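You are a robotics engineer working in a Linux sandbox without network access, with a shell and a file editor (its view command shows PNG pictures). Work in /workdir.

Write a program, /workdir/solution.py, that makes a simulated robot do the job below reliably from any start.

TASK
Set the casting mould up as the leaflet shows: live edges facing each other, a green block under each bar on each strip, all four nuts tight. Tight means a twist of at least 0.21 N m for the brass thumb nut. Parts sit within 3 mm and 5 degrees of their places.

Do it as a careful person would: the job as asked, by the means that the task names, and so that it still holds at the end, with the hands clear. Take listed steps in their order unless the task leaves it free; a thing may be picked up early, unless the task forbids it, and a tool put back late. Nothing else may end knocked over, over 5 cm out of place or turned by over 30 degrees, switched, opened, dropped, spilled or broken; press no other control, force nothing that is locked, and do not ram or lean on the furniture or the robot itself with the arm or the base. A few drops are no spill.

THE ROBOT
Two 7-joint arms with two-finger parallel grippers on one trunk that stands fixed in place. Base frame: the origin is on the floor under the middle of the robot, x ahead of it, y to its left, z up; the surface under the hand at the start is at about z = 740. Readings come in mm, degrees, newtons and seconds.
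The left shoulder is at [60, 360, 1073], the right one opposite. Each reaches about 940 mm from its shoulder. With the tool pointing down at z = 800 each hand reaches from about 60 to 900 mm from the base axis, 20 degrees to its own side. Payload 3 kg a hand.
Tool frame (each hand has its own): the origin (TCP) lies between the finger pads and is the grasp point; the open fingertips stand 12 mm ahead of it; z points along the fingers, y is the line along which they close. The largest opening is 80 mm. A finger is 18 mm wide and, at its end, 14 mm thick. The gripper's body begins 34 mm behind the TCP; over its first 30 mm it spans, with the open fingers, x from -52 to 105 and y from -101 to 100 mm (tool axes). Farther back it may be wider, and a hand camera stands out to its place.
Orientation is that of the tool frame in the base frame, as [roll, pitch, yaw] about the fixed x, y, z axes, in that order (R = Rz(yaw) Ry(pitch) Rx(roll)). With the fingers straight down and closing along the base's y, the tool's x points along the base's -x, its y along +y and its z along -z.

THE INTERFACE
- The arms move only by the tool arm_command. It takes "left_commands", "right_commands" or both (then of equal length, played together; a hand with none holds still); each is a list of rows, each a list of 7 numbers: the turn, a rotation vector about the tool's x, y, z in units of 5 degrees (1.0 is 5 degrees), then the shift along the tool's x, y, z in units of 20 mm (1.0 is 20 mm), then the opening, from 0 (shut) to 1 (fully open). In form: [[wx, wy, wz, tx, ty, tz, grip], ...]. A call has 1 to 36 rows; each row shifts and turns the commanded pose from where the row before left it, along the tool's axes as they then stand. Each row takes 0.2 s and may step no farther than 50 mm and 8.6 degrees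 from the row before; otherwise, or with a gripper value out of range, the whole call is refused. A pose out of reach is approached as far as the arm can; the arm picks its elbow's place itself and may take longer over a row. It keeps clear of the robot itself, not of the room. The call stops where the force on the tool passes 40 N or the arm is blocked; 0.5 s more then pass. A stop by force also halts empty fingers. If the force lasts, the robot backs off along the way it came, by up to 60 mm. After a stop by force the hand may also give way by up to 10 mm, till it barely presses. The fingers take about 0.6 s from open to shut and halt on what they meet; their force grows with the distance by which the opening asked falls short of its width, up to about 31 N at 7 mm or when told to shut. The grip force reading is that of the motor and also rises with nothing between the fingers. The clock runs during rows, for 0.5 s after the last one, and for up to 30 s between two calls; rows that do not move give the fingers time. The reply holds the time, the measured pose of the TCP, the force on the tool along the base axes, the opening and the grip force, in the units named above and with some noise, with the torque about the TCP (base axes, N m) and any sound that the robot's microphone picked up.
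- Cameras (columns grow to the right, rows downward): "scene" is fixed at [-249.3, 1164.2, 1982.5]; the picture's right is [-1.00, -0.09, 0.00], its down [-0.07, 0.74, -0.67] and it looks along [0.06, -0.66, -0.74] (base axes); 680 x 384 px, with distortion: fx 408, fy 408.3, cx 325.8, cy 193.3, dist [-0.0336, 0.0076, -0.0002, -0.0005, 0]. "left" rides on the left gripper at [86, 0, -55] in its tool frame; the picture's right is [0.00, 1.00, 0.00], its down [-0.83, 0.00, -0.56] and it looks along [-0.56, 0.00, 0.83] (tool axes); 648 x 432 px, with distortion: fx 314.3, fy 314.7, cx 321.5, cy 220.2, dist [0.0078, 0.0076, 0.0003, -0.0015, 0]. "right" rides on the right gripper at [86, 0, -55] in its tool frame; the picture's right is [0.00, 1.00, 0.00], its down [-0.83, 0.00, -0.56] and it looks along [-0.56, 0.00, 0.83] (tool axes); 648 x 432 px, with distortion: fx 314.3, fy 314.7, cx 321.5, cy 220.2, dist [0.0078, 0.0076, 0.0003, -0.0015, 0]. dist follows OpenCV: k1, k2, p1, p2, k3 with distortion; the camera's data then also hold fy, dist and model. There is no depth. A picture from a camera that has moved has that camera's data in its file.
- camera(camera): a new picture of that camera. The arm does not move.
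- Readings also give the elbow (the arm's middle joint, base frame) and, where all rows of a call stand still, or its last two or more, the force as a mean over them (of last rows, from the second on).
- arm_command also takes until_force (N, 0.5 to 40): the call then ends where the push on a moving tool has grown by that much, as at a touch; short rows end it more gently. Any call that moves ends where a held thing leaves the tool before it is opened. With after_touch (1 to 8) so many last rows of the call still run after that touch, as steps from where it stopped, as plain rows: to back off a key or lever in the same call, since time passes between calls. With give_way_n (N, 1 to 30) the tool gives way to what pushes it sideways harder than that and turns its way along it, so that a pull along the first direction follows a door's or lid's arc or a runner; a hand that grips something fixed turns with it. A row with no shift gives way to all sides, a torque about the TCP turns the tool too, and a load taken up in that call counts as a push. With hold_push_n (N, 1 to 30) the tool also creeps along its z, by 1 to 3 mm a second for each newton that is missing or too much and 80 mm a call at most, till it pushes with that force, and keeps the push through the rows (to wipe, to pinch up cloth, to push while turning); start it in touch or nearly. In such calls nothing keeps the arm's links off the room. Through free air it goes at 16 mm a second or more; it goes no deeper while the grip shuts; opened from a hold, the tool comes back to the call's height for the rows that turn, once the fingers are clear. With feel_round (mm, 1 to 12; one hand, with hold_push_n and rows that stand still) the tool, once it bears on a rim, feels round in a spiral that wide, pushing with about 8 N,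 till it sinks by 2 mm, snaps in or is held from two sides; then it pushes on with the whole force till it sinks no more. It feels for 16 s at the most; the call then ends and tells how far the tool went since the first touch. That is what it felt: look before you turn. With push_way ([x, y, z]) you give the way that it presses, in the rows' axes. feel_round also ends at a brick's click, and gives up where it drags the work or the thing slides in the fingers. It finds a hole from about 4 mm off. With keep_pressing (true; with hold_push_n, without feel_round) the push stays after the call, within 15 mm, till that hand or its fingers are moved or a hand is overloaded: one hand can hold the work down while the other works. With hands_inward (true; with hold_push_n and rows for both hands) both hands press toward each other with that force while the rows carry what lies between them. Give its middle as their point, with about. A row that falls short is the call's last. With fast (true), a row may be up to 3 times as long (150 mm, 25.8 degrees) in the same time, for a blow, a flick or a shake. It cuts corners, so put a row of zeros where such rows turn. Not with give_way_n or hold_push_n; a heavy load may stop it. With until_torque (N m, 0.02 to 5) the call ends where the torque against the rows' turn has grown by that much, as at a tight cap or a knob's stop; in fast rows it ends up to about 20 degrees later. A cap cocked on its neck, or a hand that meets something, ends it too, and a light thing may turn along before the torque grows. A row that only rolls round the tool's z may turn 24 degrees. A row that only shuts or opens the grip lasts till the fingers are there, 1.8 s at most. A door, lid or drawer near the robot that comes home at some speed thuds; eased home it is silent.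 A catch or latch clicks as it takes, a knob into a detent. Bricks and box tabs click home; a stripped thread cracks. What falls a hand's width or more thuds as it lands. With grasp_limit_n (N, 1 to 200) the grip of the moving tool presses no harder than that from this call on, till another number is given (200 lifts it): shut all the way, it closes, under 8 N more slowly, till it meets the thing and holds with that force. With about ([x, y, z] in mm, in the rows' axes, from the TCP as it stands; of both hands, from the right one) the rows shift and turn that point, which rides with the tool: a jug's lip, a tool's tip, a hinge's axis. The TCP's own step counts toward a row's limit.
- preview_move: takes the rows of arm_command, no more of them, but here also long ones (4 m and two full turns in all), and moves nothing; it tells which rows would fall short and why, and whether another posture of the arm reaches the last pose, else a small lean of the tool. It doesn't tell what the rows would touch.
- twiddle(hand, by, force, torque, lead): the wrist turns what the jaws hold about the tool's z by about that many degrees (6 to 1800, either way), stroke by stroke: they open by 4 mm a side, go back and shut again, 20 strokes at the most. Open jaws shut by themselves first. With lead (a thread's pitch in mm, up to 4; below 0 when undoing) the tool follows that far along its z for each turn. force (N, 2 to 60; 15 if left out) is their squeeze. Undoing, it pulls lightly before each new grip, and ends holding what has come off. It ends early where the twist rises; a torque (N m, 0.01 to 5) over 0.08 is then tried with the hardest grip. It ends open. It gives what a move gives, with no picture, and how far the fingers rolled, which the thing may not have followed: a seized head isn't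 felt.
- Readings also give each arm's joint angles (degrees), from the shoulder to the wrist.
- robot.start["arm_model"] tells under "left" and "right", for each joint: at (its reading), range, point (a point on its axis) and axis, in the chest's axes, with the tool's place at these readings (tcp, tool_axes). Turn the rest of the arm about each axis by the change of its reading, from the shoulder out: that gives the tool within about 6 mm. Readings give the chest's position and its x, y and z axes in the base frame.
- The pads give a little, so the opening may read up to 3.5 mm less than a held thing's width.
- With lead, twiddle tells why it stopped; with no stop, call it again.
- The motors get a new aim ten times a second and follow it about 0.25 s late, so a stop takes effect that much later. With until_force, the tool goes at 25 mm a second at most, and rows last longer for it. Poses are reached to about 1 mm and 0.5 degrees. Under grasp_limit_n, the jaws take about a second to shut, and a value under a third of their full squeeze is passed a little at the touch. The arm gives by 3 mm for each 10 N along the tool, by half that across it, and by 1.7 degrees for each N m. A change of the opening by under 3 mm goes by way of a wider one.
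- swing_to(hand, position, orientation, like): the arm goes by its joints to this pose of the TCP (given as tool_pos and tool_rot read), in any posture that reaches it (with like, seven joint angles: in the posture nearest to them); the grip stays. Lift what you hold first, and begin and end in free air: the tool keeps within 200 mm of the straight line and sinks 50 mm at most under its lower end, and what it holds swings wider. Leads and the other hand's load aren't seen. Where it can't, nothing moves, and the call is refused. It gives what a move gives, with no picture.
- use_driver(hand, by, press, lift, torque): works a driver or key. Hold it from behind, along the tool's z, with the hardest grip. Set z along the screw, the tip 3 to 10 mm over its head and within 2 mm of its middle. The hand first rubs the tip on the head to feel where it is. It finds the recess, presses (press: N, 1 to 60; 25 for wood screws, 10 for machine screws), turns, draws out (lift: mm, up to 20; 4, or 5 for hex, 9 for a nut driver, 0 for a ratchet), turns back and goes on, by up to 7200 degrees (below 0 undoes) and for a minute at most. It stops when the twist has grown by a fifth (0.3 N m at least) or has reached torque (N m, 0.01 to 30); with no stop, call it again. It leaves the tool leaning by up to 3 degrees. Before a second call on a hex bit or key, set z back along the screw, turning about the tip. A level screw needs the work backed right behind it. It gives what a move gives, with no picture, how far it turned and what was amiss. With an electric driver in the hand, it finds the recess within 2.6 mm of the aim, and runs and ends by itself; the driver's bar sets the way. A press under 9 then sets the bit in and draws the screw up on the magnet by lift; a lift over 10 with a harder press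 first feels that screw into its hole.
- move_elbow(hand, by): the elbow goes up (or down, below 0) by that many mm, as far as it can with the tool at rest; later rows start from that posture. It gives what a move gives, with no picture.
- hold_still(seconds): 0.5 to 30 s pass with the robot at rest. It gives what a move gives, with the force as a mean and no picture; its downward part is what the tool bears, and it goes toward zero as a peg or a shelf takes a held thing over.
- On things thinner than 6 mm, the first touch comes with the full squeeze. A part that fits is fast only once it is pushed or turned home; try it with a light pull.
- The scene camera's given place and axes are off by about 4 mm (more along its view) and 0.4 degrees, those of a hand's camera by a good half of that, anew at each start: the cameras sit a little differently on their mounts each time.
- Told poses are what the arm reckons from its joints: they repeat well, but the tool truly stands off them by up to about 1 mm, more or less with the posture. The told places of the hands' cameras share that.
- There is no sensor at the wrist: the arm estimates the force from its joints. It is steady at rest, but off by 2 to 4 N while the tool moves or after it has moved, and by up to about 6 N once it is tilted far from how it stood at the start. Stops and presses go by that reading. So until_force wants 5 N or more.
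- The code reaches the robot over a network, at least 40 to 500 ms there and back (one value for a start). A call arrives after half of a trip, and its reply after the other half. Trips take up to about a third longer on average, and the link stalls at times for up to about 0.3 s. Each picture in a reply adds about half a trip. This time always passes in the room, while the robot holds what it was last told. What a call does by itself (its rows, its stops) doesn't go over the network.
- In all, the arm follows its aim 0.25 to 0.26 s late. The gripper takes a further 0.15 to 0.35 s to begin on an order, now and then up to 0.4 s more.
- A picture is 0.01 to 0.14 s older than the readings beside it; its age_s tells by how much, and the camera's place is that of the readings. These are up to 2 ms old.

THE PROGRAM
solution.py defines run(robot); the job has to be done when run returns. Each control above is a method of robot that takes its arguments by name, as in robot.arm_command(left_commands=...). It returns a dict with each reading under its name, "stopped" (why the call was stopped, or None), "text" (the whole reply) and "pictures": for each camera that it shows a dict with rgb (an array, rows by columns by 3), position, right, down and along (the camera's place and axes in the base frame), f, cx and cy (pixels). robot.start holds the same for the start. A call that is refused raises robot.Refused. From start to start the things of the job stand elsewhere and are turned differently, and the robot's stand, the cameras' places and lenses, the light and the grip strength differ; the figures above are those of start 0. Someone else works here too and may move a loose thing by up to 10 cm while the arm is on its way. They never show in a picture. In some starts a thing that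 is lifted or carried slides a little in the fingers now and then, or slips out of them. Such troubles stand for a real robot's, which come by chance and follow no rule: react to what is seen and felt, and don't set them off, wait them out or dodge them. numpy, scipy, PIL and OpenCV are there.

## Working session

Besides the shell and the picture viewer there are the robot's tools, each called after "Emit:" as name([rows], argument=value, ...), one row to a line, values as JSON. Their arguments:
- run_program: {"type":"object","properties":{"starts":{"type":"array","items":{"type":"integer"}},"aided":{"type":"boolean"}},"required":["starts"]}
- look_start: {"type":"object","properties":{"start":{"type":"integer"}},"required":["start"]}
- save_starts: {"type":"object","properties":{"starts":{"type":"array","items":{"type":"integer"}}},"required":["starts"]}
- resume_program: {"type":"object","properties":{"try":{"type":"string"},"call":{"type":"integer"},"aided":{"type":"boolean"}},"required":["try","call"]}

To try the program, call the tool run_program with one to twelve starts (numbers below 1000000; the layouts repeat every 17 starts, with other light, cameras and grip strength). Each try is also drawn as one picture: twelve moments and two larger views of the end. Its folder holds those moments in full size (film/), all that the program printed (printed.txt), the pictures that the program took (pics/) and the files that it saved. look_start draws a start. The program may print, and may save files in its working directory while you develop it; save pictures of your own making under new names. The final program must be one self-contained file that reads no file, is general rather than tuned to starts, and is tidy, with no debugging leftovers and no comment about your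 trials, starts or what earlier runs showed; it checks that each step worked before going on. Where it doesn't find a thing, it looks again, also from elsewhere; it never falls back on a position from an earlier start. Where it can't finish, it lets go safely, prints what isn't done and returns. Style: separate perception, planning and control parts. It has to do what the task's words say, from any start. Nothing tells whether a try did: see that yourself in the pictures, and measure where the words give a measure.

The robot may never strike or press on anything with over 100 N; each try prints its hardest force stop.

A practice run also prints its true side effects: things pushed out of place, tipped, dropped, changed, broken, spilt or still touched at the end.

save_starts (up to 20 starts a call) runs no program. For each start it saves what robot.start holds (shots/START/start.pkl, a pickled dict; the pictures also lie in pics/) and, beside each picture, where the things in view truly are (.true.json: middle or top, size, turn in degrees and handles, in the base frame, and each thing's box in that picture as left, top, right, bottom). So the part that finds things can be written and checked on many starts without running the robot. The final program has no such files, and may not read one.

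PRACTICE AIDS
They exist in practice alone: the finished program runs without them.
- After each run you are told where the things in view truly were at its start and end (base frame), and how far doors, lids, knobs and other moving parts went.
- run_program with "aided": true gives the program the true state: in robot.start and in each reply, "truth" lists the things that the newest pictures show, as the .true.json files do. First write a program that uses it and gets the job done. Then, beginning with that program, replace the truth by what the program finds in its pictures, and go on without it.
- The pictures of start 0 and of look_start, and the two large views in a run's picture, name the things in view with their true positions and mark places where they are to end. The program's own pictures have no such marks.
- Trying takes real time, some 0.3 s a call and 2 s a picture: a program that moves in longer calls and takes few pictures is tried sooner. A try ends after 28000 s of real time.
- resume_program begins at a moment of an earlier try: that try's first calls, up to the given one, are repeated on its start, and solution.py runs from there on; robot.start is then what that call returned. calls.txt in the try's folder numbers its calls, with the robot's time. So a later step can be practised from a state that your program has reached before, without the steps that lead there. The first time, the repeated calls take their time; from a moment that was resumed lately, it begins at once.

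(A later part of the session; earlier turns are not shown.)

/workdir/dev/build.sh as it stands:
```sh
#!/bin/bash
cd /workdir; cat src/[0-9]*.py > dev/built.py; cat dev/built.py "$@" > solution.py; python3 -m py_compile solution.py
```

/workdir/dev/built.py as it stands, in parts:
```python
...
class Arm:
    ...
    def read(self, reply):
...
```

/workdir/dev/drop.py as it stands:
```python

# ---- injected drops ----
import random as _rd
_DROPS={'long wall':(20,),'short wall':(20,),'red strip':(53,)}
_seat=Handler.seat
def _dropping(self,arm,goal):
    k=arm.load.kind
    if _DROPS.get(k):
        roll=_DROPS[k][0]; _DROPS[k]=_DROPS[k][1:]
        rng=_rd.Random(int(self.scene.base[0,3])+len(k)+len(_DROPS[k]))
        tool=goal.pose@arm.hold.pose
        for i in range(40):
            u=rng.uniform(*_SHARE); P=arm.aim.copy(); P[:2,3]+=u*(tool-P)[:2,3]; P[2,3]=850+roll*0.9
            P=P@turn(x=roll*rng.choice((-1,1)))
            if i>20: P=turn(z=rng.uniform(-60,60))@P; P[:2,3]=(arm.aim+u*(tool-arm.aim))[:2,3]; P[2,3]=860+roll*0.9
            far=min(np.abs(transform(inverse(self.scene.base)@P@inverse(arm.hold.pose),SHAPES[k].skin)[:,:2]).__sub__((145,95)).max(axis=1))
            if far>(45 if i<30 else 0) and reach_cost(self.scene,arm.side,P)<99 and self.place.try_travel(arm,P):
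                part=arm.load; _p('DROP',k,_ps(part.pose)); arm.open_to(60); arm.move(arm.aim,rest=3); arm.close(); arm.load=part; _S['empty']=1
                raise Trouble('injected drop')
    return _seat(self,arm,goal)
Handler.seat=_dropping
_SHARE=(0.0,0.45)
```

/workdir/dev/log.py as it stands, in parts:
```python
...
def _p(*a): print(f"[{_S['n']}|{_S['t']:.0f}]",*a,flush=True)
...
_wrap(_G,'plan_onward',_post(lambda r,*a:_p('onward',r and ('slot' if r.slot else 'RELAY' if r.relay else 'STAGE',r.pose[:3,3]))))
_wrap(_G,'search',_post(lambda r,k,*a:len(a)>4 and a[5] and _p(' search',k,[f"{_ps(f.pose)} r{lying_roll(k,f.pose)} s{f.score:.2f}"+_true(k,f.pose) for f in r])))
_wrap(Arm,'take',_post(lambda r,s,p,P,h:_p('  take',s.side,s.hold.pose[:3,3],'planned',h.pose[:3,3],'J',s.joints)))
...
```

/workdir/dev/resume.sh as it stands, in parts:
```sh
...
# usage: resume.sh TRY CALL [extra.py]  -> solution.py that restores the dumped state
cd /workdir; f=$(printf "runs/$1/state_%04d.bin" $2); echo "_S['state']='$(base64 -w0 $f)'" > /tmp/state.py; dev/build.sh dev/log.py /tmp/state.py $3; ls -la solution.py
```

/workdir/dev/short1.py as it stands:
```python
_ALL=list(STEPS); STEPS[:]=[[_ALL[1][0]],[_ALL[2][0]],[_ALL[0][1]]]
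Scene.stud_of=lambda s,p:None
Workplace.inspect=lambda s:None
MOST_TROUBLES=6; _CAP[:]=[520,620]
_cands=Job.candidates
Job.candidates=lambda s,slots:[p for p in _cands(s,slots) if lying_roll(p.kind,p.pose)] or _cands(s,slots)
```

Emit:
run_program(starts=[1,2,6,9], aided=true)

```text
start 1: the program ran to its end; ended at 27 s after 28 calls; force stops 0; side effects: none; picture: runs/024_start1/film.png
truly, at the start (base frame, mm): mould base middle [532.0, -27.0, 787.0], turned -90.0 degrees; long mould wall middle [500.0, 195.0, 770.0], turned -180.0 degrees; short mould wall middle [425.0, 315.0, 770.0], turned -180.0 degrees; red live-edge strip middle [493.0, -248.0, 761.0], turned 174.0 degrees; hold-down bar middle [525.0, -354.0, 755.0], turned -13.0 degrees; long mould wall middle [519.0, 377.0, 770.0], turned 93.0 degrees; short mould wall middle [316.0, 358.0, 761.0], turned -77.0 degrees; yellow live-edge strip middle [329.0, -355.0, 752.0], turned -90.0 degrees; hold-down bar middle [540.0, -425.0, 755.0], turned -180.0 degrees; pressure block middle [393.0, -360.0, 760.0], turned 153.0 degrees; pressure block middle [340.0, -108.0, 751.0], turned 161.0 degrees; pressure block middle [393.0, -147.0, 751.0], turned -178.0 degrees; pressure block middle [358.0, 6.0, 751.0], turned 153.0 degrees; brass thumb nut middle [321.0, 227.0, 747.0], turned 146.0 degrees; brass thumb nut middle [632.0, 442.0, 747.0], turned -95.0 degrees; brass thumb nut middle [706.0, 277.0, 747.0], turned -45.0 degrees
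truly, at the end (base frame, mm): mould base middle [532.0, -27.0, 787.0], turned -90.0 degrees; long mould wall middle [500.0, 195.0, 770.0], turned -180.0 degrees; short mould wall middle [425.0, 315.0, 770.0], turned -180.0 degrees; red live-edge strip middle [493.0, -248.0, 761.0], turned 174.0 degrees; hold-down bar middle [525.0, -354.0, 755.0], turned -13.0 degrees; long mould wall middle [519.0, 377.0, 770.0], turned 93.0 degrees; short mould wall middle [316.0, 358.0, 761.0], turned -77.0 degrees; yellow live-edge strip middle [329.0, -355.0, 752.0], turned -90.0 degrees; hold-down bar middle [540.0, -425.0, 755.0], turned -180.0 degrees; pressure block middle [393.0, -360.0, 760.0], turned 153.0 degrees; pressure block middle [340.0, -108.0, 751.0], turned 161.0 degrees; pressure block middle [393.0, -147.0, 751.0], turned -178.0 degrees; pressure block middle [358.0, 6.0, 751.0], turned 153.0 degrees; brass thumb nut middle [321.0, 227.0, 747.0], turned 146.0 degrees; brass thumb nut middle [632.0, 442.0, 747.0], turned -95.0 degrees; brass thumb nut middle [706.0, 277.0, 747.0], turned -45.0 degrees
s, Plan(*BENCH_AREA, 5.0), [], 2, levels=(TABLE_Z,)):
               ~~~~~~^^^^^^^^^^^^^^^^^^^^^^^^^^^^^^^^^^^^^^^^^^^^^^^^^^^^^^^^^^^^^^^^^
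  File "solution.py", line 2310, in g
    pre=after(None,a,k,True) ; r=f(*a,**k); after(r,a,k,pre); return r
                                            ~~~~~^^^^^^^^^^^
  File "solution.py", line 2313, in <lambda>
    def _post(fn): return lambda r,a,k,pre: None if pre is True else fn(r,*a,**k)
                                                                     ~~^^^^^^^^^^
TypeError: <lambda>() got an unexpected keyword argument 'levels'

[28|27] END

start 2: the program ran to its end; ended at 26 s after 28 calls; force stops 0; side effects: none; picture: runs/024_start2/film.png
truly, at the start (base frame, mm): mould base middle [635.0, -6.0, 787.0], turned -92.0 degrees; long mould wall middle [600.0, 195.0, 770.0], turned -180.0 degrees; short mould wall middle [481.0, 423.0, 768.0], turned 107.0 degrees; red live-edge strip middle [617.0, -221.0, 761.0], turned -3.0 degrees; hold-down bar middle [639.0, -350.0, 755.0], turned -180.0 degrees; long mould wall middle [600.0, 255.0, 770.0], turned 0.0 degrees; short mould wall middle [604.0, 360.0, 770.0], turned 126.0 degrees; yellow live-edge strip middle [639.0, -282.0, 761.0], turned -180.0 degrees; hold-down bar middle [639.0, -408.0, 755.0], turned -180.0 degrees; pressure block middle [458.0, 13.0, 751.0], turned -125.0 degrees; pressure block middle [413.0, -445.0, 751.0], turned 125.0 degrees; brass thumb nut middle [543.0, 500.0, 747.0], turned 175.0 degrees; brass thumb nut middle [426.0, 177.0, 747.0], turned -69.0 degrees; brass thumb nut middle [426.0, 302.0, 747.0], turned -93.0 degrees; brass thumb nut middle [398.0, 367.0, 747.0], turned 52.0 degrees; timber parts board middle [599.0, -309.0, 744.0], turned -90.0 degrees
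truly, at the end (base frame, mm): mould base middle [635.0, -6.0, 787.0], turned -92.0 degrees; long mould wall middle [600.0, 195.0, 770.0], turned -180.0 degrees; short mould wall middle [481.0, 423.0, 768.0], turned 107.0 degrees; red live-edge strip middle [617.0, -221.0, 761.0], turned -3.0 degrees; hold-down bar middle [639.0, -350.0, 755.0], turned -180.0 degrees; long mould wall middle [600.0, 255.0, 770.0], turned 0.0 degrees; short mould wall middle [604.0, 360.0, 770.0], turned 126.0 degrees; yellow live-edge strip middle [639.0, -282.0, 761.0], turned -180.0 degrees; hold-down bar middle [639.0, -408.0, 755.0], turned -180.0 degrees; pressure block middle [415.0, 109.0, 751.0], turned 114.0 degrees; pressure block middle [458.0, 13.0, 751.0], turned -125.0 degrees; pressure block middle [468.0, -294.0, 760.0], turned 91.0 degrees; brass thumb nut middle [543.0, 500.0, 747.0], turned 175.0 degrees; brass thumb nut middle [426.0, 177.0, 747.0], turned -69.0 degrees; brass thumb nut middle [426.0, 302.0, 747.0], turned -93.0 degrees; brass thumb nut middle [398.0, 367.0, 747.0], turned 52.0 degrees
s, Plan(*BENCH_AREA, 5.0), [], 2, levels=(TABLE_Z,)):
               ~~~~~~^^^^^^^^^^^^^^^^^^^^^^^^^^^^^^^^^^^^^^^^^^^^^^^^^^^^^^^^^^^^^^^^^
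  File "solution.py", line 2310, in g
    pre=after(None,a,k,True) ; r=f(*a,**k); after(r,a,k,pre); return r
                                            ~~~~~^^^^^^^^^^^
  File "solution.py", line 2313, in <lambda>
    def _post(fn): return lambda r,a,k,pre: None if pre is True else fn(r,*a,**k)
                                                                     ~~^^^^^^^^^^
TypeError: <lambda>() got an unexpected keyword argument 'levels'

[28|26] END

start 6: the program ran to its end; ended at 25 s after 28 calls; force stops 0; side effects: none; picture: runs/024_start6/film.png
truly, at the start (base frame, mm): mould base middle [436.0, 73.0, 787.0], turned 158.0 degrees; long mould wall middle [450.0, 295.0, 770.0], turned 180.0 degrees; short mould wall middle [536.0, 532.0, 767.0], turned -86.0 degrees; red live-edge strip middle [477.0, -137.0, 761.0], turned -5.0 degrees; hold-down bar middle [490.0, -267.0, 755.0], turned -180.0 degrees; long mould wall middle [450.0, 355.0, 770.0], turned 0.0 degrees; yellow live-edge strip middle [514.0, -219.0, 761.0], turned -2.0 degrees; hold-down bar middle [506.0, -312.0, 755.0], turned -5.0 degrees; pressure block middle [315.0, -206.0, 760.0], turned -37.0 degrees; pressure block middle [281.0, -265.0, 751.0], turned 94.0 degrees; pressure block middle [369.0, -264.0, 760.0], turned 142.0 degrees; pressure block middle [335.0, -160.0, 760.0], turned -72.0 degrees; brass thumb nut middle [624.0, 459.0, 747.0], turned 124.0 degrees; brass thumb nut middle [406.0, 256.0, 751.0], turned -85.0 degrees; wall parts board middle [450.0, 385.0, 748.0], turned -90.0 degrees; pink polishing cloth middle [697.0, -252.0, 765.0], its own corners [[726.0, -351.0, 747.0], [639.0, -310.0, 747.0], [641.0, -159.0, 751.0], [721.0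, -192.0, 745.0]], 30% lying open
truly, at the end (base frame, mm): mould base middle [436.0, 73.0, 787.0], turned 158.0 degrees; long mould wall middle [450.0, 295.0, 770.0], turned 180.0 degrees; short mould wall middle [536.0, 532.0, 767.0], turned -86.0 degrees; red live-edge strip middle [477.0, -137.0, 761.0], turned -5.0 degrees; hold-down bar middle [490.0, -267.0, 755.0], turned -180.0 degrees; long mould wall middle [450.0, 355.0, 770.0], turned 0.0 degrees; short mould wall middle [331.0, 582.0, 761.0], turned 122.0 degrees; yellow live-edge strip middle [514.0, -219.0, 761.0], turned -2.0 degrees; hold-down bar middle [506.0, -312.0, 755.0], turned -5.0 degrees; pressure block middle [315.0, -206.0, 760.0], turned -37.0 degrees; pressure block middle [281.0, -265.0, 751.0], turned 94.0 degrees; pressure block middle [369.0, -264.0, 760.0], turned 142.0 degrees; pressure block middle [335.0, -160.0, 760.0], turned -72.0 degrees; brass thumb nut middle [624.0, 459.0, 747.0], turned 124.0 degrees; brass thumb nut middle [269.0, 388.0, 747.0], turned 117.0 degrees; brass thumb nut middle [406.0, 256.0, 751.0], turned -85.0 degrees
s, Plan(*BENCH_AREA, 5.0), [], 2, levels=(TABLE_Z,)):
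               ~~~~~~^^^^^^^^^^^^^^^^^^^^^^^^^^^^^^^^^^^^^^^^^^^^^^^^^^^^^^^^^^^^^^^^^
  File "solution.py", line 2310, in g
    pre=after(None,a,k,True) ; r=f(*a,**k); after(r,a,k,pre); return r
                                            ~~~~~^^^^^^^^^^^
  File "solution.py", line 2313, in <lambda>
    def _post(fn): return lambda r,a,k,pre: None if pre is True else fn(r,*a,**k)
                                                                     ~~^^^^^^^^^^
TypeError: <lambda>() got an unexpected keyword argument 'levels'

[28|25] END

start 9: the program ran to its end; ended at 27 s after 28 calls; force stops 0; side effects: none; picture: runs/024_start9/film.png
truly, at the start (base frame, mm): mould base middle [553.0, 175.0, 787.0], turned -92.0 degrees; long mould wall middle [550.0, 395.0, 770.0], turned -180.0 degrees; short mould wall middle [618.0, 663.0, 761.0], turned -107.0 degrees; red live-edge strip middle [590.0, -28.0, 761.0], turned -180.0 degrees; hold-down bar middle [590.0, -167.0, 755.0], turned -180.0 degrees; long mould wall middle [550.0, 455.0, 770.0], turned 0.0 degrees; short mould wall middle [692.0, 495.0, 770.0], turned 4.0 degrees; yellow live-edge strip middle [590.0, -98.0, 761.0], turned -180.0 degrees; hold-down bar middle [590.0, -225.0, 755.0], turned -180.0 degrees; pressure block middle [410.0, -120.0, 760.0], turned 129.0 degrees; pressure block middle [405.0, 76.0, 751.0], turned -103.0 degrees; pressure block middle [381.0, -184.0, 751.0], turned 140.0 degrees; pressure block middle [355.0, 52.0, 751.0], turned 94.0 degrees; brass thumb nut middle [519.0, 677.0, 747.0], turned -141.0 degrees; brass thumb nut middle [394.0, 357.0, 749.0], turned 1.0 degrees; brass thumb nut middle [652.0, 554.0, 756.0], turned 158.0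 degrees
truly, at the end (base frame, mm): mould base middle [553.0, 175.0, 787.0], turned -92.0 degrees; long mould wall middle [550.0, 395.0, 770.0], turned -180.0 degrees; short mould wall middle [618.0, 663.0, 761.0], turned -107.0 degrees; red live-edge strip middle [590.0, -28.0, 761.0], turned -180.0 degrees; hold-down bar middle [590.0, -167.0, 755.0], turned -180.0 degrees; long mould wall middle [550.0, 455.0, 770.0], turned 0.0 degrees; short mould wall middle [692.0, 495.0, 770.0], turned 4.0 degrees; yellow live-edge strip middle [590.0, -98.0, 761.0], turned -180.0 degrees; hold-down bar middle [590.0, -225.0, 755.0], turned -180.0 degrees; pressure block middle [410.0, -120.0, 760.0], turned 129.0 degrees; pressure block middle [405.0, 76.0, 751.0], turned -103.0 degrees; pressure block middle [381.0, -184.0, 751.0], turned 140.0 degrees; pressure block middle [355.0, 52.0, 751.0], turned 94.0 degrees; brass thumb nut middle [519.0, 677.0, 747.0], turned -141.0 degrees; brass thumb nut middle [394.0, 357.0, 749.0], turned 1.0 degrees; brass thumb nut middle [652.0, 554.0, 756.0], turned 158.0 degrees
s, Plan(*BENCH_AREA, 5.0), [], 2, levels=(TABLE_Z,)):
               ~~~~~~^^^^^^^^^^^^^^^^^^^^^^^^^^^^^^^^^^^^^^^^^^^^^^^^^^^^^^^^^^^^^^^^^
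  File "solution.py", line 2310, in g
    pre=after(None,a,k,True) ; r=f(*a,**k); after(r,a,k,pre); return r
                                            ~~~~~^^^^^^^^^^^
  File "solution.py", line 2313, in <lambda>
    def _post(fn): return lambda r,a,k,pre: None if pre is True else fn(r,*a,**k)
                                                                     ~~^^^^^^^^^^
TypeError: <lambda>() got an unexpected keyword argument 'levels'

[28|26] END
```

```bash
cd /workdir && python3 - <<'E'
s=open('dev/log.py').read()
s=s.replace("lambda r,k,*a:len(a)>4","lambda r,k,*a,**kw:len(a)>4")
s=s.replace("""        pre=after(None,a,k,True) ; r=f(*a,**k); after(r,a,k,pre); return r""","""        pre=after(None,a,k,True) ; r=f(*a,**k)
        try: after(r,a,k,pre)
        except Exception as e: _p('LOGERR',name,repr(e)[:100])
        return r""")
open('dev/log.py','w').write(s)
E
dev/build.sh dev/log.py dev/drop.py dev/short1.py
```

```text
(no output)
```

Emit:
run_program(starts=[1,2,6,9], aided=true)

```text
start 1: the program ran to its end; ended at 623 s after 322 calls; force stops 0; side effects: mould red is still touched; picture: runs/025_start1/film.png
truly, at the start (base frame, mm): mould base middle [532.0, -27.0, 787.0], turned -90.0 degrees; long mould wall middle [500.0, 195.0, 770.0], turned -180.0 degrees; short mould wall middle [425.0, 315.0, 770.0], turned -180.0 degrees; red live-edge strip middle [493.0, -248.0, 761.0], turned 174.0 degrees; hold-down bar middle [525.0, -354.0, 755.0], turned -13.0 degrees; long mould wall middle [519.0, 377.0, 770.0], turned 93.0 degrees; short mould wall middle [316.0, 358.0, 761.0], turned -77.0 degrees; yellow live-edge strip middle [329.0, -355.0, 752.0], turned -90.0 degrees; hold-down bar middle [540.0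, -425.0, 755.0], turned -180.0 degrees; pressure block middle [393.0, -360.0, 760.0], turned 153.0 degrees; pressure block middle [340.0, -108.0, 751.0], turned 161.0 degrees; pressure block middle [393.0, -147.0, 751.0], turned -178.0 degrees; pressure block middle [358.0, 6.0, 751.0], turned 153.0 degrees; brass thumb nut middle [321.0, 227.0, 747.0], turned 146.0 degrees; brass thumb nut middle [632.0, 442.0, 747.0], turned -95.0 degrees; brass thumb nut middle [706.0, 277.0, 747.0], turned -45.0 degrees
truly, at the end (base frame, mm): mould base middle [532.0, -27.0, 787.0], turned -90.0 degrees; long mould wall middle [501.0, 149.0, 751.0], turned -180.0 degrees; short mould wall middle [530.0, -133.0, 773.0], turned 180.0 degrees; red live-edge strip middle [610.0, -220.0, 940.0], turned 70.0 degrees; hold-down bar middle [525.0, -354.0, 755.0], turned -13.0 degrees; long mould wall middle [588.0, -27.0, 773.0], turned -90.0 degrees; short mould wall middle [316.0, 358.0, 761.0], turned -77.0 degrees; hold-down bar middle [540.0, -425.0, 755.0], turned -180.0 degrees; pressure block middle [340.0, -108.0, 751.0], turned 161.0 degrees; pressure block middle [393.0, -147.0, 751.0], turned -178.0 degrees; pressure block middle [358.0, 6.0, 751.0], turned 153.0 degrees; brass thumb nut middle [321.0, 227.0, 747.0], turned 146.0 degrees; brass thumb nut middle [632.0, 442.0, 747.0], turned -95.0 degrees; brass thumb nut middle [706.0, 277.0, 747.0], turned -45.0 degrees; brass thumb nut middle [442.0, 372.0, 756.0], turned -96.0 degrees; mould leaflet middle [788.0, -10.0, 873.0], turned -87.0 degrees
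solution.py", line 1649, in move
    return self.send(rows, poses[-1], **options)
           ~~~~~~~~~^^^^^^^^^^^^^^^^^^^^^^^^^^^^
  File "solution.py", line 1641, in send
    self.read(self.robot.arm_command(**{f"{self.side}_commands": rows[first:first + 36]}, **options))
              ~~~~~~~~~~~~~~~~~~~~~~^^^^^^^^^^^^^^^^^^^^^^^^^^^^^^^^^^^^^^^^^^^^^^^^^^^^^^^^^^^^^^^^
  File "solution.py", line 2294, in call
    if _S['n']>_CAP[0] or _S['t']>_CAP[1]: raise RuntimeError('dev cap')
                                           ^^^^^^^^^^^^^^^^^^^^^^^^^^^^^
RuntimeError: dev cap

[322|623] END

start 2: the program ran to its end; ended at 237 s after 154 calls; force stops 0; side effects: none; picture: runs/025_start2/film.png
truly, at the start (base frame, mm): mould base middle [635.0, -6.0, 787.0], turned -92.0 degrees; long mould wall middle [600.0, 195.0, 770.0], turned -180.0 degrees; short mould wall middle [481.0, 423.0, 768.0], turned 107.0 degrees; red live-edge strip middle [617.0, -221.0, 761.0], turned -3.0 degrees; hold-down bar middle [639.0, -350.0, 755.0], turned -180.0 degrees; long mould wall middle [600.0, 255.0, 770.0], turned 0.0 degrees; short mould wall middle [604.0, 360.0, 770.0], turned 126.0 degrees; yellow live-edge strip middle [639.0, -282.0, 761.0], turned -180.0 degrees; hold-down bar middle [639.0, -408.0, 755.0], turned -180.0 degrees; pressure block middle [458.0, 13.0, 751.0], turned -125.0 degrees; pressure block middle [413.0, -445.0, 751.0], turned 125.0 degrees; brass thumb nut middle [543.0, 500.0, 747.0], turned 175.0 degrees; brass thumb nut middle [426.0, 177.0, 747.0], turned -69.0 degrees; brass thumb nut middle [426.0, 302.0, 747.0], turned -93.0 degrees; brass thumb nut middle [398.0, 367.0, 747.0], turned 52.0 degrees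; timber parts board middle [599.0, -309.0, 744.0], turned -90.0 degrees
truly, at the end (base frame, mm): mould base middle [635.0, -6.0, 787.0], turned -92.0 degrees; long mould wall middle [600.0, 195.0, 770.0], turned -180.0 degrees; short mould wall middle [481.0, 423.0, 768.0], turned 107.0 degrees; red live-edge strip middle [617.0, -221.0, 761.0], turned -3.0 degrees; hold-down bar middle [639.0, -350.0, 755.0], turned -180.0 degrees; long mould wall middle [609.0, 236.0, 760.0], turned 0.0 degrees; short mould wall middle [604.0, 360.0, 770.0], turned 126.0 degrees; yellow live-edge strip middle [639.0, -282.0, 761.0], turned -180.0 degrees; hold-down bar middle [639.0, -408.0, 755.0], turned -180.0 degrees; pressure block middle [458.0, 13.0, 751.0], turned -125.0 degrees; pressure block middle [413.0, -445.0, 751.0], turned 125.0 degrees; pressure block middle [468.0, -294.0, 760.0], turned 91.0 degrees; brass thumb nut middle [543.0, 500.0, 747.0], turned 175.0 degrees; brass thumb nut middle [426.0, 177.0, 747.0], turned -69.0 degrees; brass thumb nut middle [426.0, 302.0, 747.0], turned -93.0 degrees; brass thumb nut middle [398.0, 367.0, 747.0], turned 52.0 degrees
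s no way to take a long wall
[134|211]  confirm long wall [609.8 235.4 759.5] h-0.5 t74.1 s0.53 d[ 0.1  1.5 -0.4  0.1  0.1  0.1] ERR[ 0.8 -0.6 -0.5] t75
there is no way to take a long wall
[142|222]  confirm long wall [609.8 235.4 759.5] h-0.5 t74.0 s0.53 d[ 0.   1.9 -0.5  0.1 -0.  -0.1] ERR[ 0.8 -0.6 -0.5] t75
there is no way to take a long wall
[150|232]  confirm long wall [609.7 235.5 759.3] h-0.4 t74.0 s0.52 d[-0.1  1.9 -0.5  0.  -0.1 -0.1] ERR[ 0.7 -0.5 -0.7] t75
there is no way to take a long wall
Not done, still to be placed or tightened: long wall, short wall, red strip
[154|237] END

start 6: the program ran to its end; ended at 169 s after 126 calls; force stops 0; side effects: none; picture: runs/025_start6/film.png
truly, at the start (base frame, mm): mould base middle [436.0, 73.0, 787.0], turned 158.0 degrees; long mould wall middle [450.0, 295.0, 770.0], turned 180.0 degrees; short mould wall middle [536.0, 532.0, 767.0], turned -86.0 degrees; red live-edge strip middle [477.0, -137.0, 761.0], turned -5.0 degrees; hold-down bar middle [490.0, -267.0, 755.0], turned -180.0 degrees; long mould wall middle [450.0, 355.0, 770.0], turned 0.0 degrees; yellow live-edge strip middle [514.0, -219.0, 761.0], turned -2.0 degrees; hold-down bar middle [506.0, -312.0, 755.0], turned -5.0 degrees; pressure block middle [315.0, -206.0, 760.0], turned -37.0 degrees; pressure block middle [281.0, -265.0, 751.0], turned 94.0 degrees; pressure block middle [369.0, -264.0, 760.0], turned 142.0 degrees; pressure block middle [335.0, -160.0, 760.0], turned -72.0 degrees; brass thumb nut middle [624.0, 459.0, 747.0], turned 124.0 degrees; brass thumb nut middle [406.0, 256.0, 751.0], turned -85.0 degrees; wall parts board middle [450.0, 385.0, 748.0], turned -90.0 degrees; pink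 polishing cloth middle [697.0, -252.0, 765.0], its own corners [[726.0, -351.0, 747.0], [639.0, -310.0, 747.0], [641.0, -159.0, 751.0], [721.0, -192.0, 745.0]], 30% lying open
truly, at the end (base frame, mm): mould base middle [436.0, 73.0, 787.0], turned 158.0 degrees; long mould wall middle [450.0, 295.0, 770.0], turned -180.0 degrees; short mould wall middle [536.0, 532.0, 767.0], turned -86.0 degrees; red live-edge strip middle [477.0, -137.0, 761.0], turned -5.0 degrees; hold-down bar middle [490.0, -267.0, 755.0], turned -180.0 degrees; long mould wall middle [449.0, 237.0, 761.0], turned 11.0 degrees; yellow live-edge strip middle [514.0, -219.0, 761.0], turned -2.0 degrees; hold-down bar middle [506.0, -312.0, 755.0], turned -5.0 degrees; pressure block middle [315.0, -206.0, 760.0], turned -37.0 degrees; pressure block middle [281.0, -265.0, 751.0], turned 94.0 degrees; pressure block middle [369.0, -264.0, 760.0], turned 142.0 degrees; pressure block middle [335.0, -160.0, 760.0], turned -72.0 degrees; brass thumb nut middle [624.0, 459.0, 747.0], turned 124.0 degrees; brass thumb nut middle [269.0, 388.0, 747.0], turned 117.0 degrees; brass thumb nut middle [408.0, 255.0, 752.0], turned -92.0 degrees; brass thumb nut middle [273.0, 439.0, 747.0], turned -159.0 degrees
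s no way to take a long wall
[106|146]  confirm long wall [449.8 236.2 759. ] h10.8 t90.7 s0.55 d[ 0.4 -2.5 -0.  -0.   0.1  0.1] ERR[ 0.8 -0.8 -2. ] t91
there is no way to take a long wall
[114|154]  confirm long wall [449.7 236.2 759.5] h10.8 t91.1 s0.61 d[-0.  -1.7  0.   0.3  0.   0.1] ERR[ 0.7 -0.8 -1.5] t91
there is no way to take a long wall
[122|162]  confirm long wall [449.8 236.2 759.3] h10.8 t90.9 s0.61 d[ 0.2 -1.8  0.1 -0.2  0.  -0. ] ERR[ 0.8 -0.8 -1.7] t91
there is no way to take a long wall
Not done, still to be placed or tightened: long wall, short wall, red strip
[126|169] END

start 9: the program ran to its end; ended at 520 s after 283 calls; force stops 0; side effects: none; picture: runs/025_start9/film.png
truly, at the start (base frame, mm): mould base middle [553.0, 175.0, 787.0], turned -92.0 degrees; long mould wall middle [550.0, 395.0, 770.0], turned -180.0 degrees; short mould wall middle [618.0, 663.0, 761.0], turned -107.0 degrees; red live-edge strip middle [590.0, -28.0, 761.0], turned -180.0 degrees; hold-down bar middle [590.0, -167.0, 755.0], turned -180.0 degrees; long mould wall middle [550.0, 455.0, 770.0], turned 0.0 degrees; short mould wall middle [692.0, 495.0, 770.0], turned 4.0 degrees; yellow live-edge strip middle [590.0, -98.0, 761.0], turned -180.0 degrees; hold-down bar middle [590.0, -225.0, 755.0], turned -180.0 degrees; pressure block middle [410.0, -120.0, 760.0], turned 129.0 degrees; pressure block middle [405.0, 76.0, 751.0], turned -103.0 degrees; pressure block middle [381.0, -184.0, 751.0], turned 140.0 degrees; pressure block middle [355.0, 52.0, 751.0], turned 94.0 degrees; brass thumb nut middle [519.0, 677.0, 747.0], turned -141.0 degrees; brass thumb nut middle [394.0, 357.0, 749.0], turned 1.0 degrees; brass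 thumb nut middle [652.0, 554.0, 756.0], turned 158.0 degrees
truly, at the end (base frame, mm): mould base middle [553.0, 175.0, 787.0], turned -92.0 degrees; long mould wall middle [608.0, 174.0, 773.0], turned -92.0 degrees; short mould wall middle [618.0, 663.0, 761.0], turned -107.0 degrees; red live-edge strip middle [524.0, 177.0, 770.0], turned 88.0 degrees; hold-down bar middle [590.0, -167.0, 755.0], turned -180.0 degrees; long mould wall middle [552.0, 435.0, 760.0], turned 0.0 degrees; short mould wall middle [548.0, 69.0, 773.0], turned 179.0 degrees; yellow live-edge strip middle [590.0, -98.0, 761.0], turned -180.0 degrees; hold-down bar middle [590.0, -225.0, 755.0], turned -180.0 degrees; pressure block middle [410.0, -120.0, 760.0], turned 129.0 degrees; pressure block middle [405.0, 76.0, 751.0], turned -103.0 degrees; pressure block middle [381.0, -184.0, 751.0], turned 140.0 degrees; pressure block middle [355.0, 52.0, 751.0], turned 94.0 degrees; brass thumb nut middle [519.0, 677.0, 747.0], turned -141.0 degrees; brass thumb nut middle [394.0, 357.0, 749.0], turned 1.0 degrees; brass thumb nut middle [652.0, 554.0, 756.0], turned 158.0 degrees
5.4]
[273|505]  held red strip s0.77 n40 d(tool)[-0.7 -0.5  0.7] rot[-0.2 -0.5  0.4] in tool [-23.3  -0.6  15.2] ERR[-1.7  0.6  0.9] t0
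[273|505]  base [553.  175.9 757.4] h-91.4 t0.1 d [ 0.   0.8  0.  -0.1]  ERR[ 0.   0.9 -0.6] t0
[275|506]  held red strip s0.64 n38 d(tool)[-0.2 -0.3  0.5] rot[ 0.1  0.1 -0.3] in tool [-23.5  -0.9  15.6] ERR[-1.5  0.2  1.2] t0
[275|506]  base [553.1 177.8 757.5] h-91.3 t0.1 d [-1.9 -0.   0.1  0.1]  ERR[ 0.1  2.8 -0.5] t0
[277|510]   lower gap 0.9 xy [ 1.3 -0.2] F [-0.1 -0.1 -1.7] T [0.3 1.5 1.9] 
The mould is set up and all four nuts are tight.
[283|520] END
```

```bash
cd /workdir && cut -c1-210 runs/025_start1/printed.txt | grep -v '^ *$' | head -120
```

```text
[37|38] cal right True [531.8 -26.8 757.4] h-89.7 t0.0 [-2.2 -3.   1.6  0.1  0.6 -0.3]
[48|55] cal left True [531.7 -28.2 757.8] h-90.0 t0.1 [-1.1  2.7 -1.4  0.1  0.2  0. ]
[48|55] missing {'nut': 1}
[74|105] missing {}
[74|105] plan long wall [499.3 194.2 770. ] h-179.9 t0.0 right c9 hold[ 0.  0. 23.] p0 tw[-96.5  -0.   -0. ] -> slot [587.7 -28.2 772.8]
[80|117]  confirm long wall [501.  194.7 769.5] h-179.4 t1.3 s0.72 d[-1.7 -0.5 -0.5 -1.2 -0.5  0.5] ERR[ 1.  -0.3 -0.5] t0
[80|117] plan long wall [501.  194.7 770. ] h-179.5 t0.0 right c9 hold[ 0.  0. 23.] p0 tw[-96.  -0.  -0.] -> slot [587.7 -28.2 772.8]
[83|123]   lower gap -0.6 xy [ 0.1 -0.3] F [-0.9  0.8  1.7] T [-0.2 -1.5 -0.2] 
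[84|124]   close w 11.4 F [-0.6  0.1  1.8] Tz 0.00
[84|124]   take right [-0.1 -0.  22.6] planned [ 0.  0. 23.] J [ 40.6  50.3  13.3  86.2 -14.6  45.1  59. ]
[87|127] DROP long wall [502.1 184.1 846.2] h-179.6 t19.9
[90|132]   close w 0.0 F [ 0.2 -1.   0.3] Tz 0.05
injected drop
[102|145]  base [533.1 -26.5 758. ] h-89.7 t0.0 d [-1.8  1.4  0.2  0.3]  ERR[1.1 0.5 0. ] t0
[102|145]  search long wall ['[501.1 148.4 749. ] h0.4 t86.4 r90 s0.49 ERR[ 0.1 -0.6 -2. ] t75']
[102|145] missing {}
[108|179]  confirm long wall NONE [501.1 148.4 747.8] h0.4 t86.4
a long wall is not where it was
[119|192]  search long wall ['[501.2 148.1 750.2] h0.4 t77.0 r90 s0.42 ERR[ 0.2 -0.9 -0.8] t75']
[119|192] missing {'long wall': 1}
[147|248]  search long wall ['[500.8 147.  748. ] h0.1 t91.7 r90 s0.45 ERR[-0.2 -2.  -3. ] t75']
[147|248] missing {'long wall': 1}
[175|305]  search long wall ['[501.  147.1 747.6] h0.1 t91.1 r90 s0.48 ERR[ 0.  -1.9 -3.4] t75']
[175|305] missing {'long wall': 1}
[175|305] plan long wall [519.2 375.5 770. ] h93.2 t0.0 left c14 hold[ 0.  0. 23.] p0 tw[136.2   0.    0. ] -> slot [588.8 -26.5 773.1]
[183|340]  confirm long wall [519.2 376.3 769.3] h93.1 t0.8 s0.77 d[ 0.8  0.  -0.7 -0.8  0.2 -0. ] ERR[ 0.2 -0.7 -0.7] t0
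[183|340] plan long wall [519.2 376.3 770. ] h93.1 t0.0 left c14 hold[ 0.  0. 23.] p0 tw[136.1   0.    0. ] -> slot [588.8 -26.5 773.1]
[186|346]   lower gap 0.2 xy [-0.4  0.1] F [ 0.5 -0.8  0.7] T [-0.3  0.9  0.7] 
[187|347]   close w 11.4 F [ 0.4 -0.8  0.5] Tz 0.07
[187|347]   take left [ 0.1 -0.  23.2] planned [ 0.  0. 23.] J [ 16.1  20.1 -15.1 143.6  17.4  17.6  78.3]
[191|355]  held long wall s0.75 n27 d(tool)[-0.  -0.2  0.4] rot[ 0.2 -0.5  0.1] in tool [ 0.1 -0.2 23.6] ERR[-0.3 -0.   0.2] t0
[191|355]  base [531.7 -28.4 757.6] h-90.0 t0.1 d [ 1.6 -1.1 -0.5 -0.3]  ERR[-0.3 -1.4 -0.4] t0
[193|357]  held long wall s0.74 n26 d(tool)[-0.  -0.1  0.2] rot[-0.  -0.2 -0. ] in tool [ 0.1 -0.3 23.9] ERR[-0.2  0.   0.5] t1
[195|360]   lower gap 0.4 xy [-0.3 -0. ] F [ 0.6 -0.1 -1.7] T [-0.7  1.1  0.7] 
[197|364]   lower gap 4.1 xy [ 0.  -0.4] F [ 0.5 -0.7  1.8] T [-3.3  1.6  0.2] stopped in row 7 (
[198|365]   press [0.3 0.3 2.8] F [0.5 1.3 5.5] T [-5.3  1.4  0.5] 
[199|367]   press [ 0.6 -1.1  2.8] F [ 2.8 -0.5  5. ] T [-4.9  1.2  1.2] 
[200|368]   press [ 0.5 -1.1  2.7] F [ 1.4 -2.1  4.9] T [-2.7  1.   1. ] 
[201|370]   press [-0.3 -0.8  2.7] F [-1.2 -0.7  6.3] T [-2.6  0.7 -0.2] 
[202|371]   press [-0.8  0.6  2.7] F [-1.2  0.5  5.3] T [-2.7  1.5 -0.2] 
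[203|372]   press [-0.4  1.3  2.7] F [0.3 0.6 4.9] T [-1.6  1.3  1.3] 
[204|374]   press [0.1 0.7 2.6] F [2.1 0.7 4.6] T [-3.   0.4 -2.2] 
[205|376]   press [ 1.5 -0.5  2.6] F [ 4.1 -1.5  5.3] T [-3.5 -0.2 -0.4] 
[206|377]   press [ 1.6 -1.3  2.5] F [ 6.  -4.   5.5] T [-2.  -1.5  2.3] 
[207|378]   press [ 0.6 -1.8  2.7] F [ 4.2 -3.9  6. ] T [-1.7  0.5 -2.6] 
[208|380]   press [-1.  -0.3  0.5] F [ 2.4 -2.7  2.4] T [2.2 0.8 1.3] 
[210|383] plan short wall [424.8 313.9 770. ] h-179.9 t0.0 left c6 hold[ 0.  0. 23.] p0 tw[52.3  0.  -0. ] -> slot [ 531.6 -134.2  772.8]
[216|390]  confirm short wall [424.9 313.5 769.2] h-180.0 t1.4 s0.82 d[-0.1  0.4 -0.8  1.4  0.  -0.1] ERR[-0.1 -1.5 -0.8] t0
[216|390] plan short wall [424.9 313.5 770. ] h-180.0 t0.0 left c6 hold[ 0.  0. 23.] p0 tw[52.3  0.  -0. ] -> slot [ 531.6 -134.2  772.8]
[219|395]   lower gap 1.0 xy [-0.4 -0.4] F [ 0.  -1.   0.9] T [0.3 0.4 0.4] 
[220|396]   close w 11.1 F [ 0.3 -1.2  0.7] Tz 0.06
[220|396]   take left [-0.4 -0.  24. ] planned [ 0.  0. 23.] J [  5.9  10.8   1.  160.4  -2.2   9.1   9. ]
[223|400] DROP short wall [442.3 232.1 846.3] h0.0 t20.0
[226|404]   close w 0.0 F [-0.5  0.5 -1. ] Tz 0.00
injected drop
[238|417]  search long wall ['[501.  146.8 749.9] h-0.1 t104.6 r-90 s0.44 ERR[-0.  -2.2 -1.1] t75']
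[238|417]  search short wall ['[442.1 248.4 761.2] h-0.5 t92.7 r-90 s0.93 ERR[ 0.1 -1.6 -0.8] t90']
[238|417] missing {'long wall': 1}
[238|417] plan short wall [442.1 248.4 761.2] h-0.5 t92.7 right c44 hold[41.2  8.9  0. ] p90 tw[79.6  9.8  3.4] -> RELAY [ 400. -220.  940.]
[246|461]  confirm short wall [442.  250.7 759.6] h-0.0 t92.5 s0.64 d[-0.1 -1.8 -2.2 -0.1  0.5  0.6] ERR[ 0.   0.7 -2.4] t90
[246|461] plan short wall [442.  250.7 755. ] h-0.0 t90.0 right c55 hold[41.2  8.9  0. ] p90 tw[79.7  8.2  5.7] -> RELAY [ 400. -220.  940.]
[249|466]   lower gap 0.1 xy [-0.1  0.2] F [-1.4  0.3  0.7] T [-0.3 -1.4  0.9] 
[250|468]   close w 41.4 F [-1.9  0.2  0.6] Tz 0.09
[250|468]   take right [41.1  9.1 -0. ] planned [41.2  8.9  0. ] J [  27.7   74.3   45.7   61.   -40.5   66.4 -112.2]
[260|487]   close w 11.4 F [-0.3  1.1  0.1] Tz 0.02
[260|487]   take left [-41.  -0.  23.] planned [-41.2   0.   22.9] J [ 68.2  18.5  -8.1 128.9  20.7  -6.5 -89.5]
[264|493] onward ('slot', array([ 531.8, -134.2,  772.9]))
[267|498]  held short wall s0.63 n24 d(tool)[-0.1 -0.6  0. ] rot[0.1 0.1 0.2] in tool [-36.5  -0.5  29.8] ERR[-1.6 -0.9  1.7] t178
[269|500]  held short wall s0.73 n24 d(tool)[ 0.1 -0.3  0.1] rot[ 0.2 -0.2  0. ] in tool [-36.4  -0.8  29.9] ERR[-2.1 -0.9  1.3] t178
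[271|506]   lower gap 1.2 xy [ 0.9 -0.4] F [-0.2  0.9  5. ] T [ 0.2 -2.2  1.3] 
[273|509] plan red strip [ 495.2 -247.6  761. ] h174.3 t0.0 right c12 hold[-8.   0.9  5. ] p0 tw[115.3   0.    0. ] -> slot [501.5 -28.  769.4]
[277|523] SWING right [1.5, -28.9, -23.8, 147.1, -13.2, 60.4, -13.2]
[283|531]  confirm red strip [ 493.2 -247.6  757.3] h174.4 t0.1 s0.63 d[ 2.   0.2 -3.7 -0.1  0.   0. ] ERR[ 0.2  0.4 -3.7] t0
[283|531] plan red strip [ 493.2 -247.6  761. ] h174.4 t0.0 right c12 hold[-8.   0.9  5. ] p0 tw[115.3   0.    0. ] -> slot [501.5 -28.  769.4]
[286|537]   lower gap 1.1 xy [0.5 0.5] F [-1.3  1.2  1.5] T [-0.7 -2.2 -0.2] 
[287|539]   close w 34.8 F [-2.2  0.9  3.2] Tz -0.05
[287|539]   take right [-8.5  0.9  6.4] planned [-8.   0.9  5. ] J [  12.1   23.4    1.5  143.7   -2.8   13.  -158. ]
[290|543] DROP red strip [ 492.9 -213.4  904.1] h173.7 t52.7
[293|547]   close w 0.0 F [-0.5 -2.   0.3] Tz 0.01
injected drop
[305|561]  base [530.6 -27.1 757.6] h-89.7 t0.1 d [-1.  -1.1  0.2  0.4]  ERR[-1.4 -0.1 -0.4] t0
[305|561]  search long wall []
[305|561]  search red strip ['[ 487.2 -270.9  760.7] h169.2 t178.4 r180 s0.81 ERR[ 0.2 -0.9 -0.3] t180']
[305|561] missing {'long wall': 1}
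[305|561] plan red strip [ 487.2 -270.9  761. ] h169.2 t180.0 right c46 hold[-51.2   0.2  -9.9] p170 tw[114.7   3.5   9.4] -> RELAY [ 610. -220.  940.]
[311|599]  confirm red strip [ 486.8 -270.5  760.8] h169.4 t177.9 s0.68 d[ 0.5  0.3  0.2  2.1 -0.1 -0.2] ERR[-0.2 -0.5 -0.2] t180
[311|599] plan red strip [ 486.8 -270.5  761. ] h169.4 t180.0 right c46 hold[-51.2   0.2  -9.9] p170 tw[114.8   3.5   9.4] -> RELAY [ 610. -220.  940.]
[314|605]   lower gap 0.4 xy [0.2 0.5] F [-0.4  0.8 -0.2] T [-1.  -1.3  1.2] 
[315|607]   close w 37.2 F [-1.5 -0.1  0.1] Tz 0.06
[315|607]   take right [-51.3   0.2 -10.4] planned [-51.2   0.2  -9.9] J [   0.6   26.9    7.7  132.2   -0.2   30.5 -161.3]
[320|618] SWING left [-7.6, -27.3, -15.4, 147.0, -8.2, 59.7, -16.9]
Traceback (most recent call last):
  File "solution.py", line 2367, in run
    try: _run(_Robot(robot))
         ~~~~^^^^^^^^^^^^^^^
  File "solution.py", line 2277, in run
    job.assemble()
    ~~~~~~~~~~~~^^
  File "solution.py", line 2250, in assemble
    number = self.work_on(number)
  File "solution.py", line 2310, in g
    pre=after(None,a,k,True) ; r=f(*a,**k)
                                 ~^^^^^^^^
  File "solution.py", line 2240, in work_on
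    self.advance(scene.open_slots(step))
    ~~~~~~~~~~~~^^^^^^^^^^^^^^^^^^^^^^^^
  File "solution.py", line 2187, in advance
    arm = self.handler.hand_over(arm, goal)
  File "solution.py", line 1983, in hand_over
    taker.glide(back)
    ~~~~~~~~~~~^^^^^^
  File "solution.py", line 1653, in glide
    if not self.move(*poses, rest=1):
           ~~~~~~~~~^^^^^^^^^^^^^^^^
  File "solution.py", line 1649, in move
    return self.send(rows, poses[-1], **options)
           ~~~~~~~~~^^^^^^^^^^^^^^^^^^^^^^^^^^^^
  File "solution.py", line 1641, in send
    self.read(self.robot.arm_command(**{f"{self.side}_commands": rows[first:first + 36]}, **options))
              ~~~~~~~~~~~~~~~~~~~~~~^^^^^^^^^^^^^^^^^^^^^^^^^^^^^^^^^^^^^^^^^^^^^^^^^^^^^^^^^^^^^^^^
```

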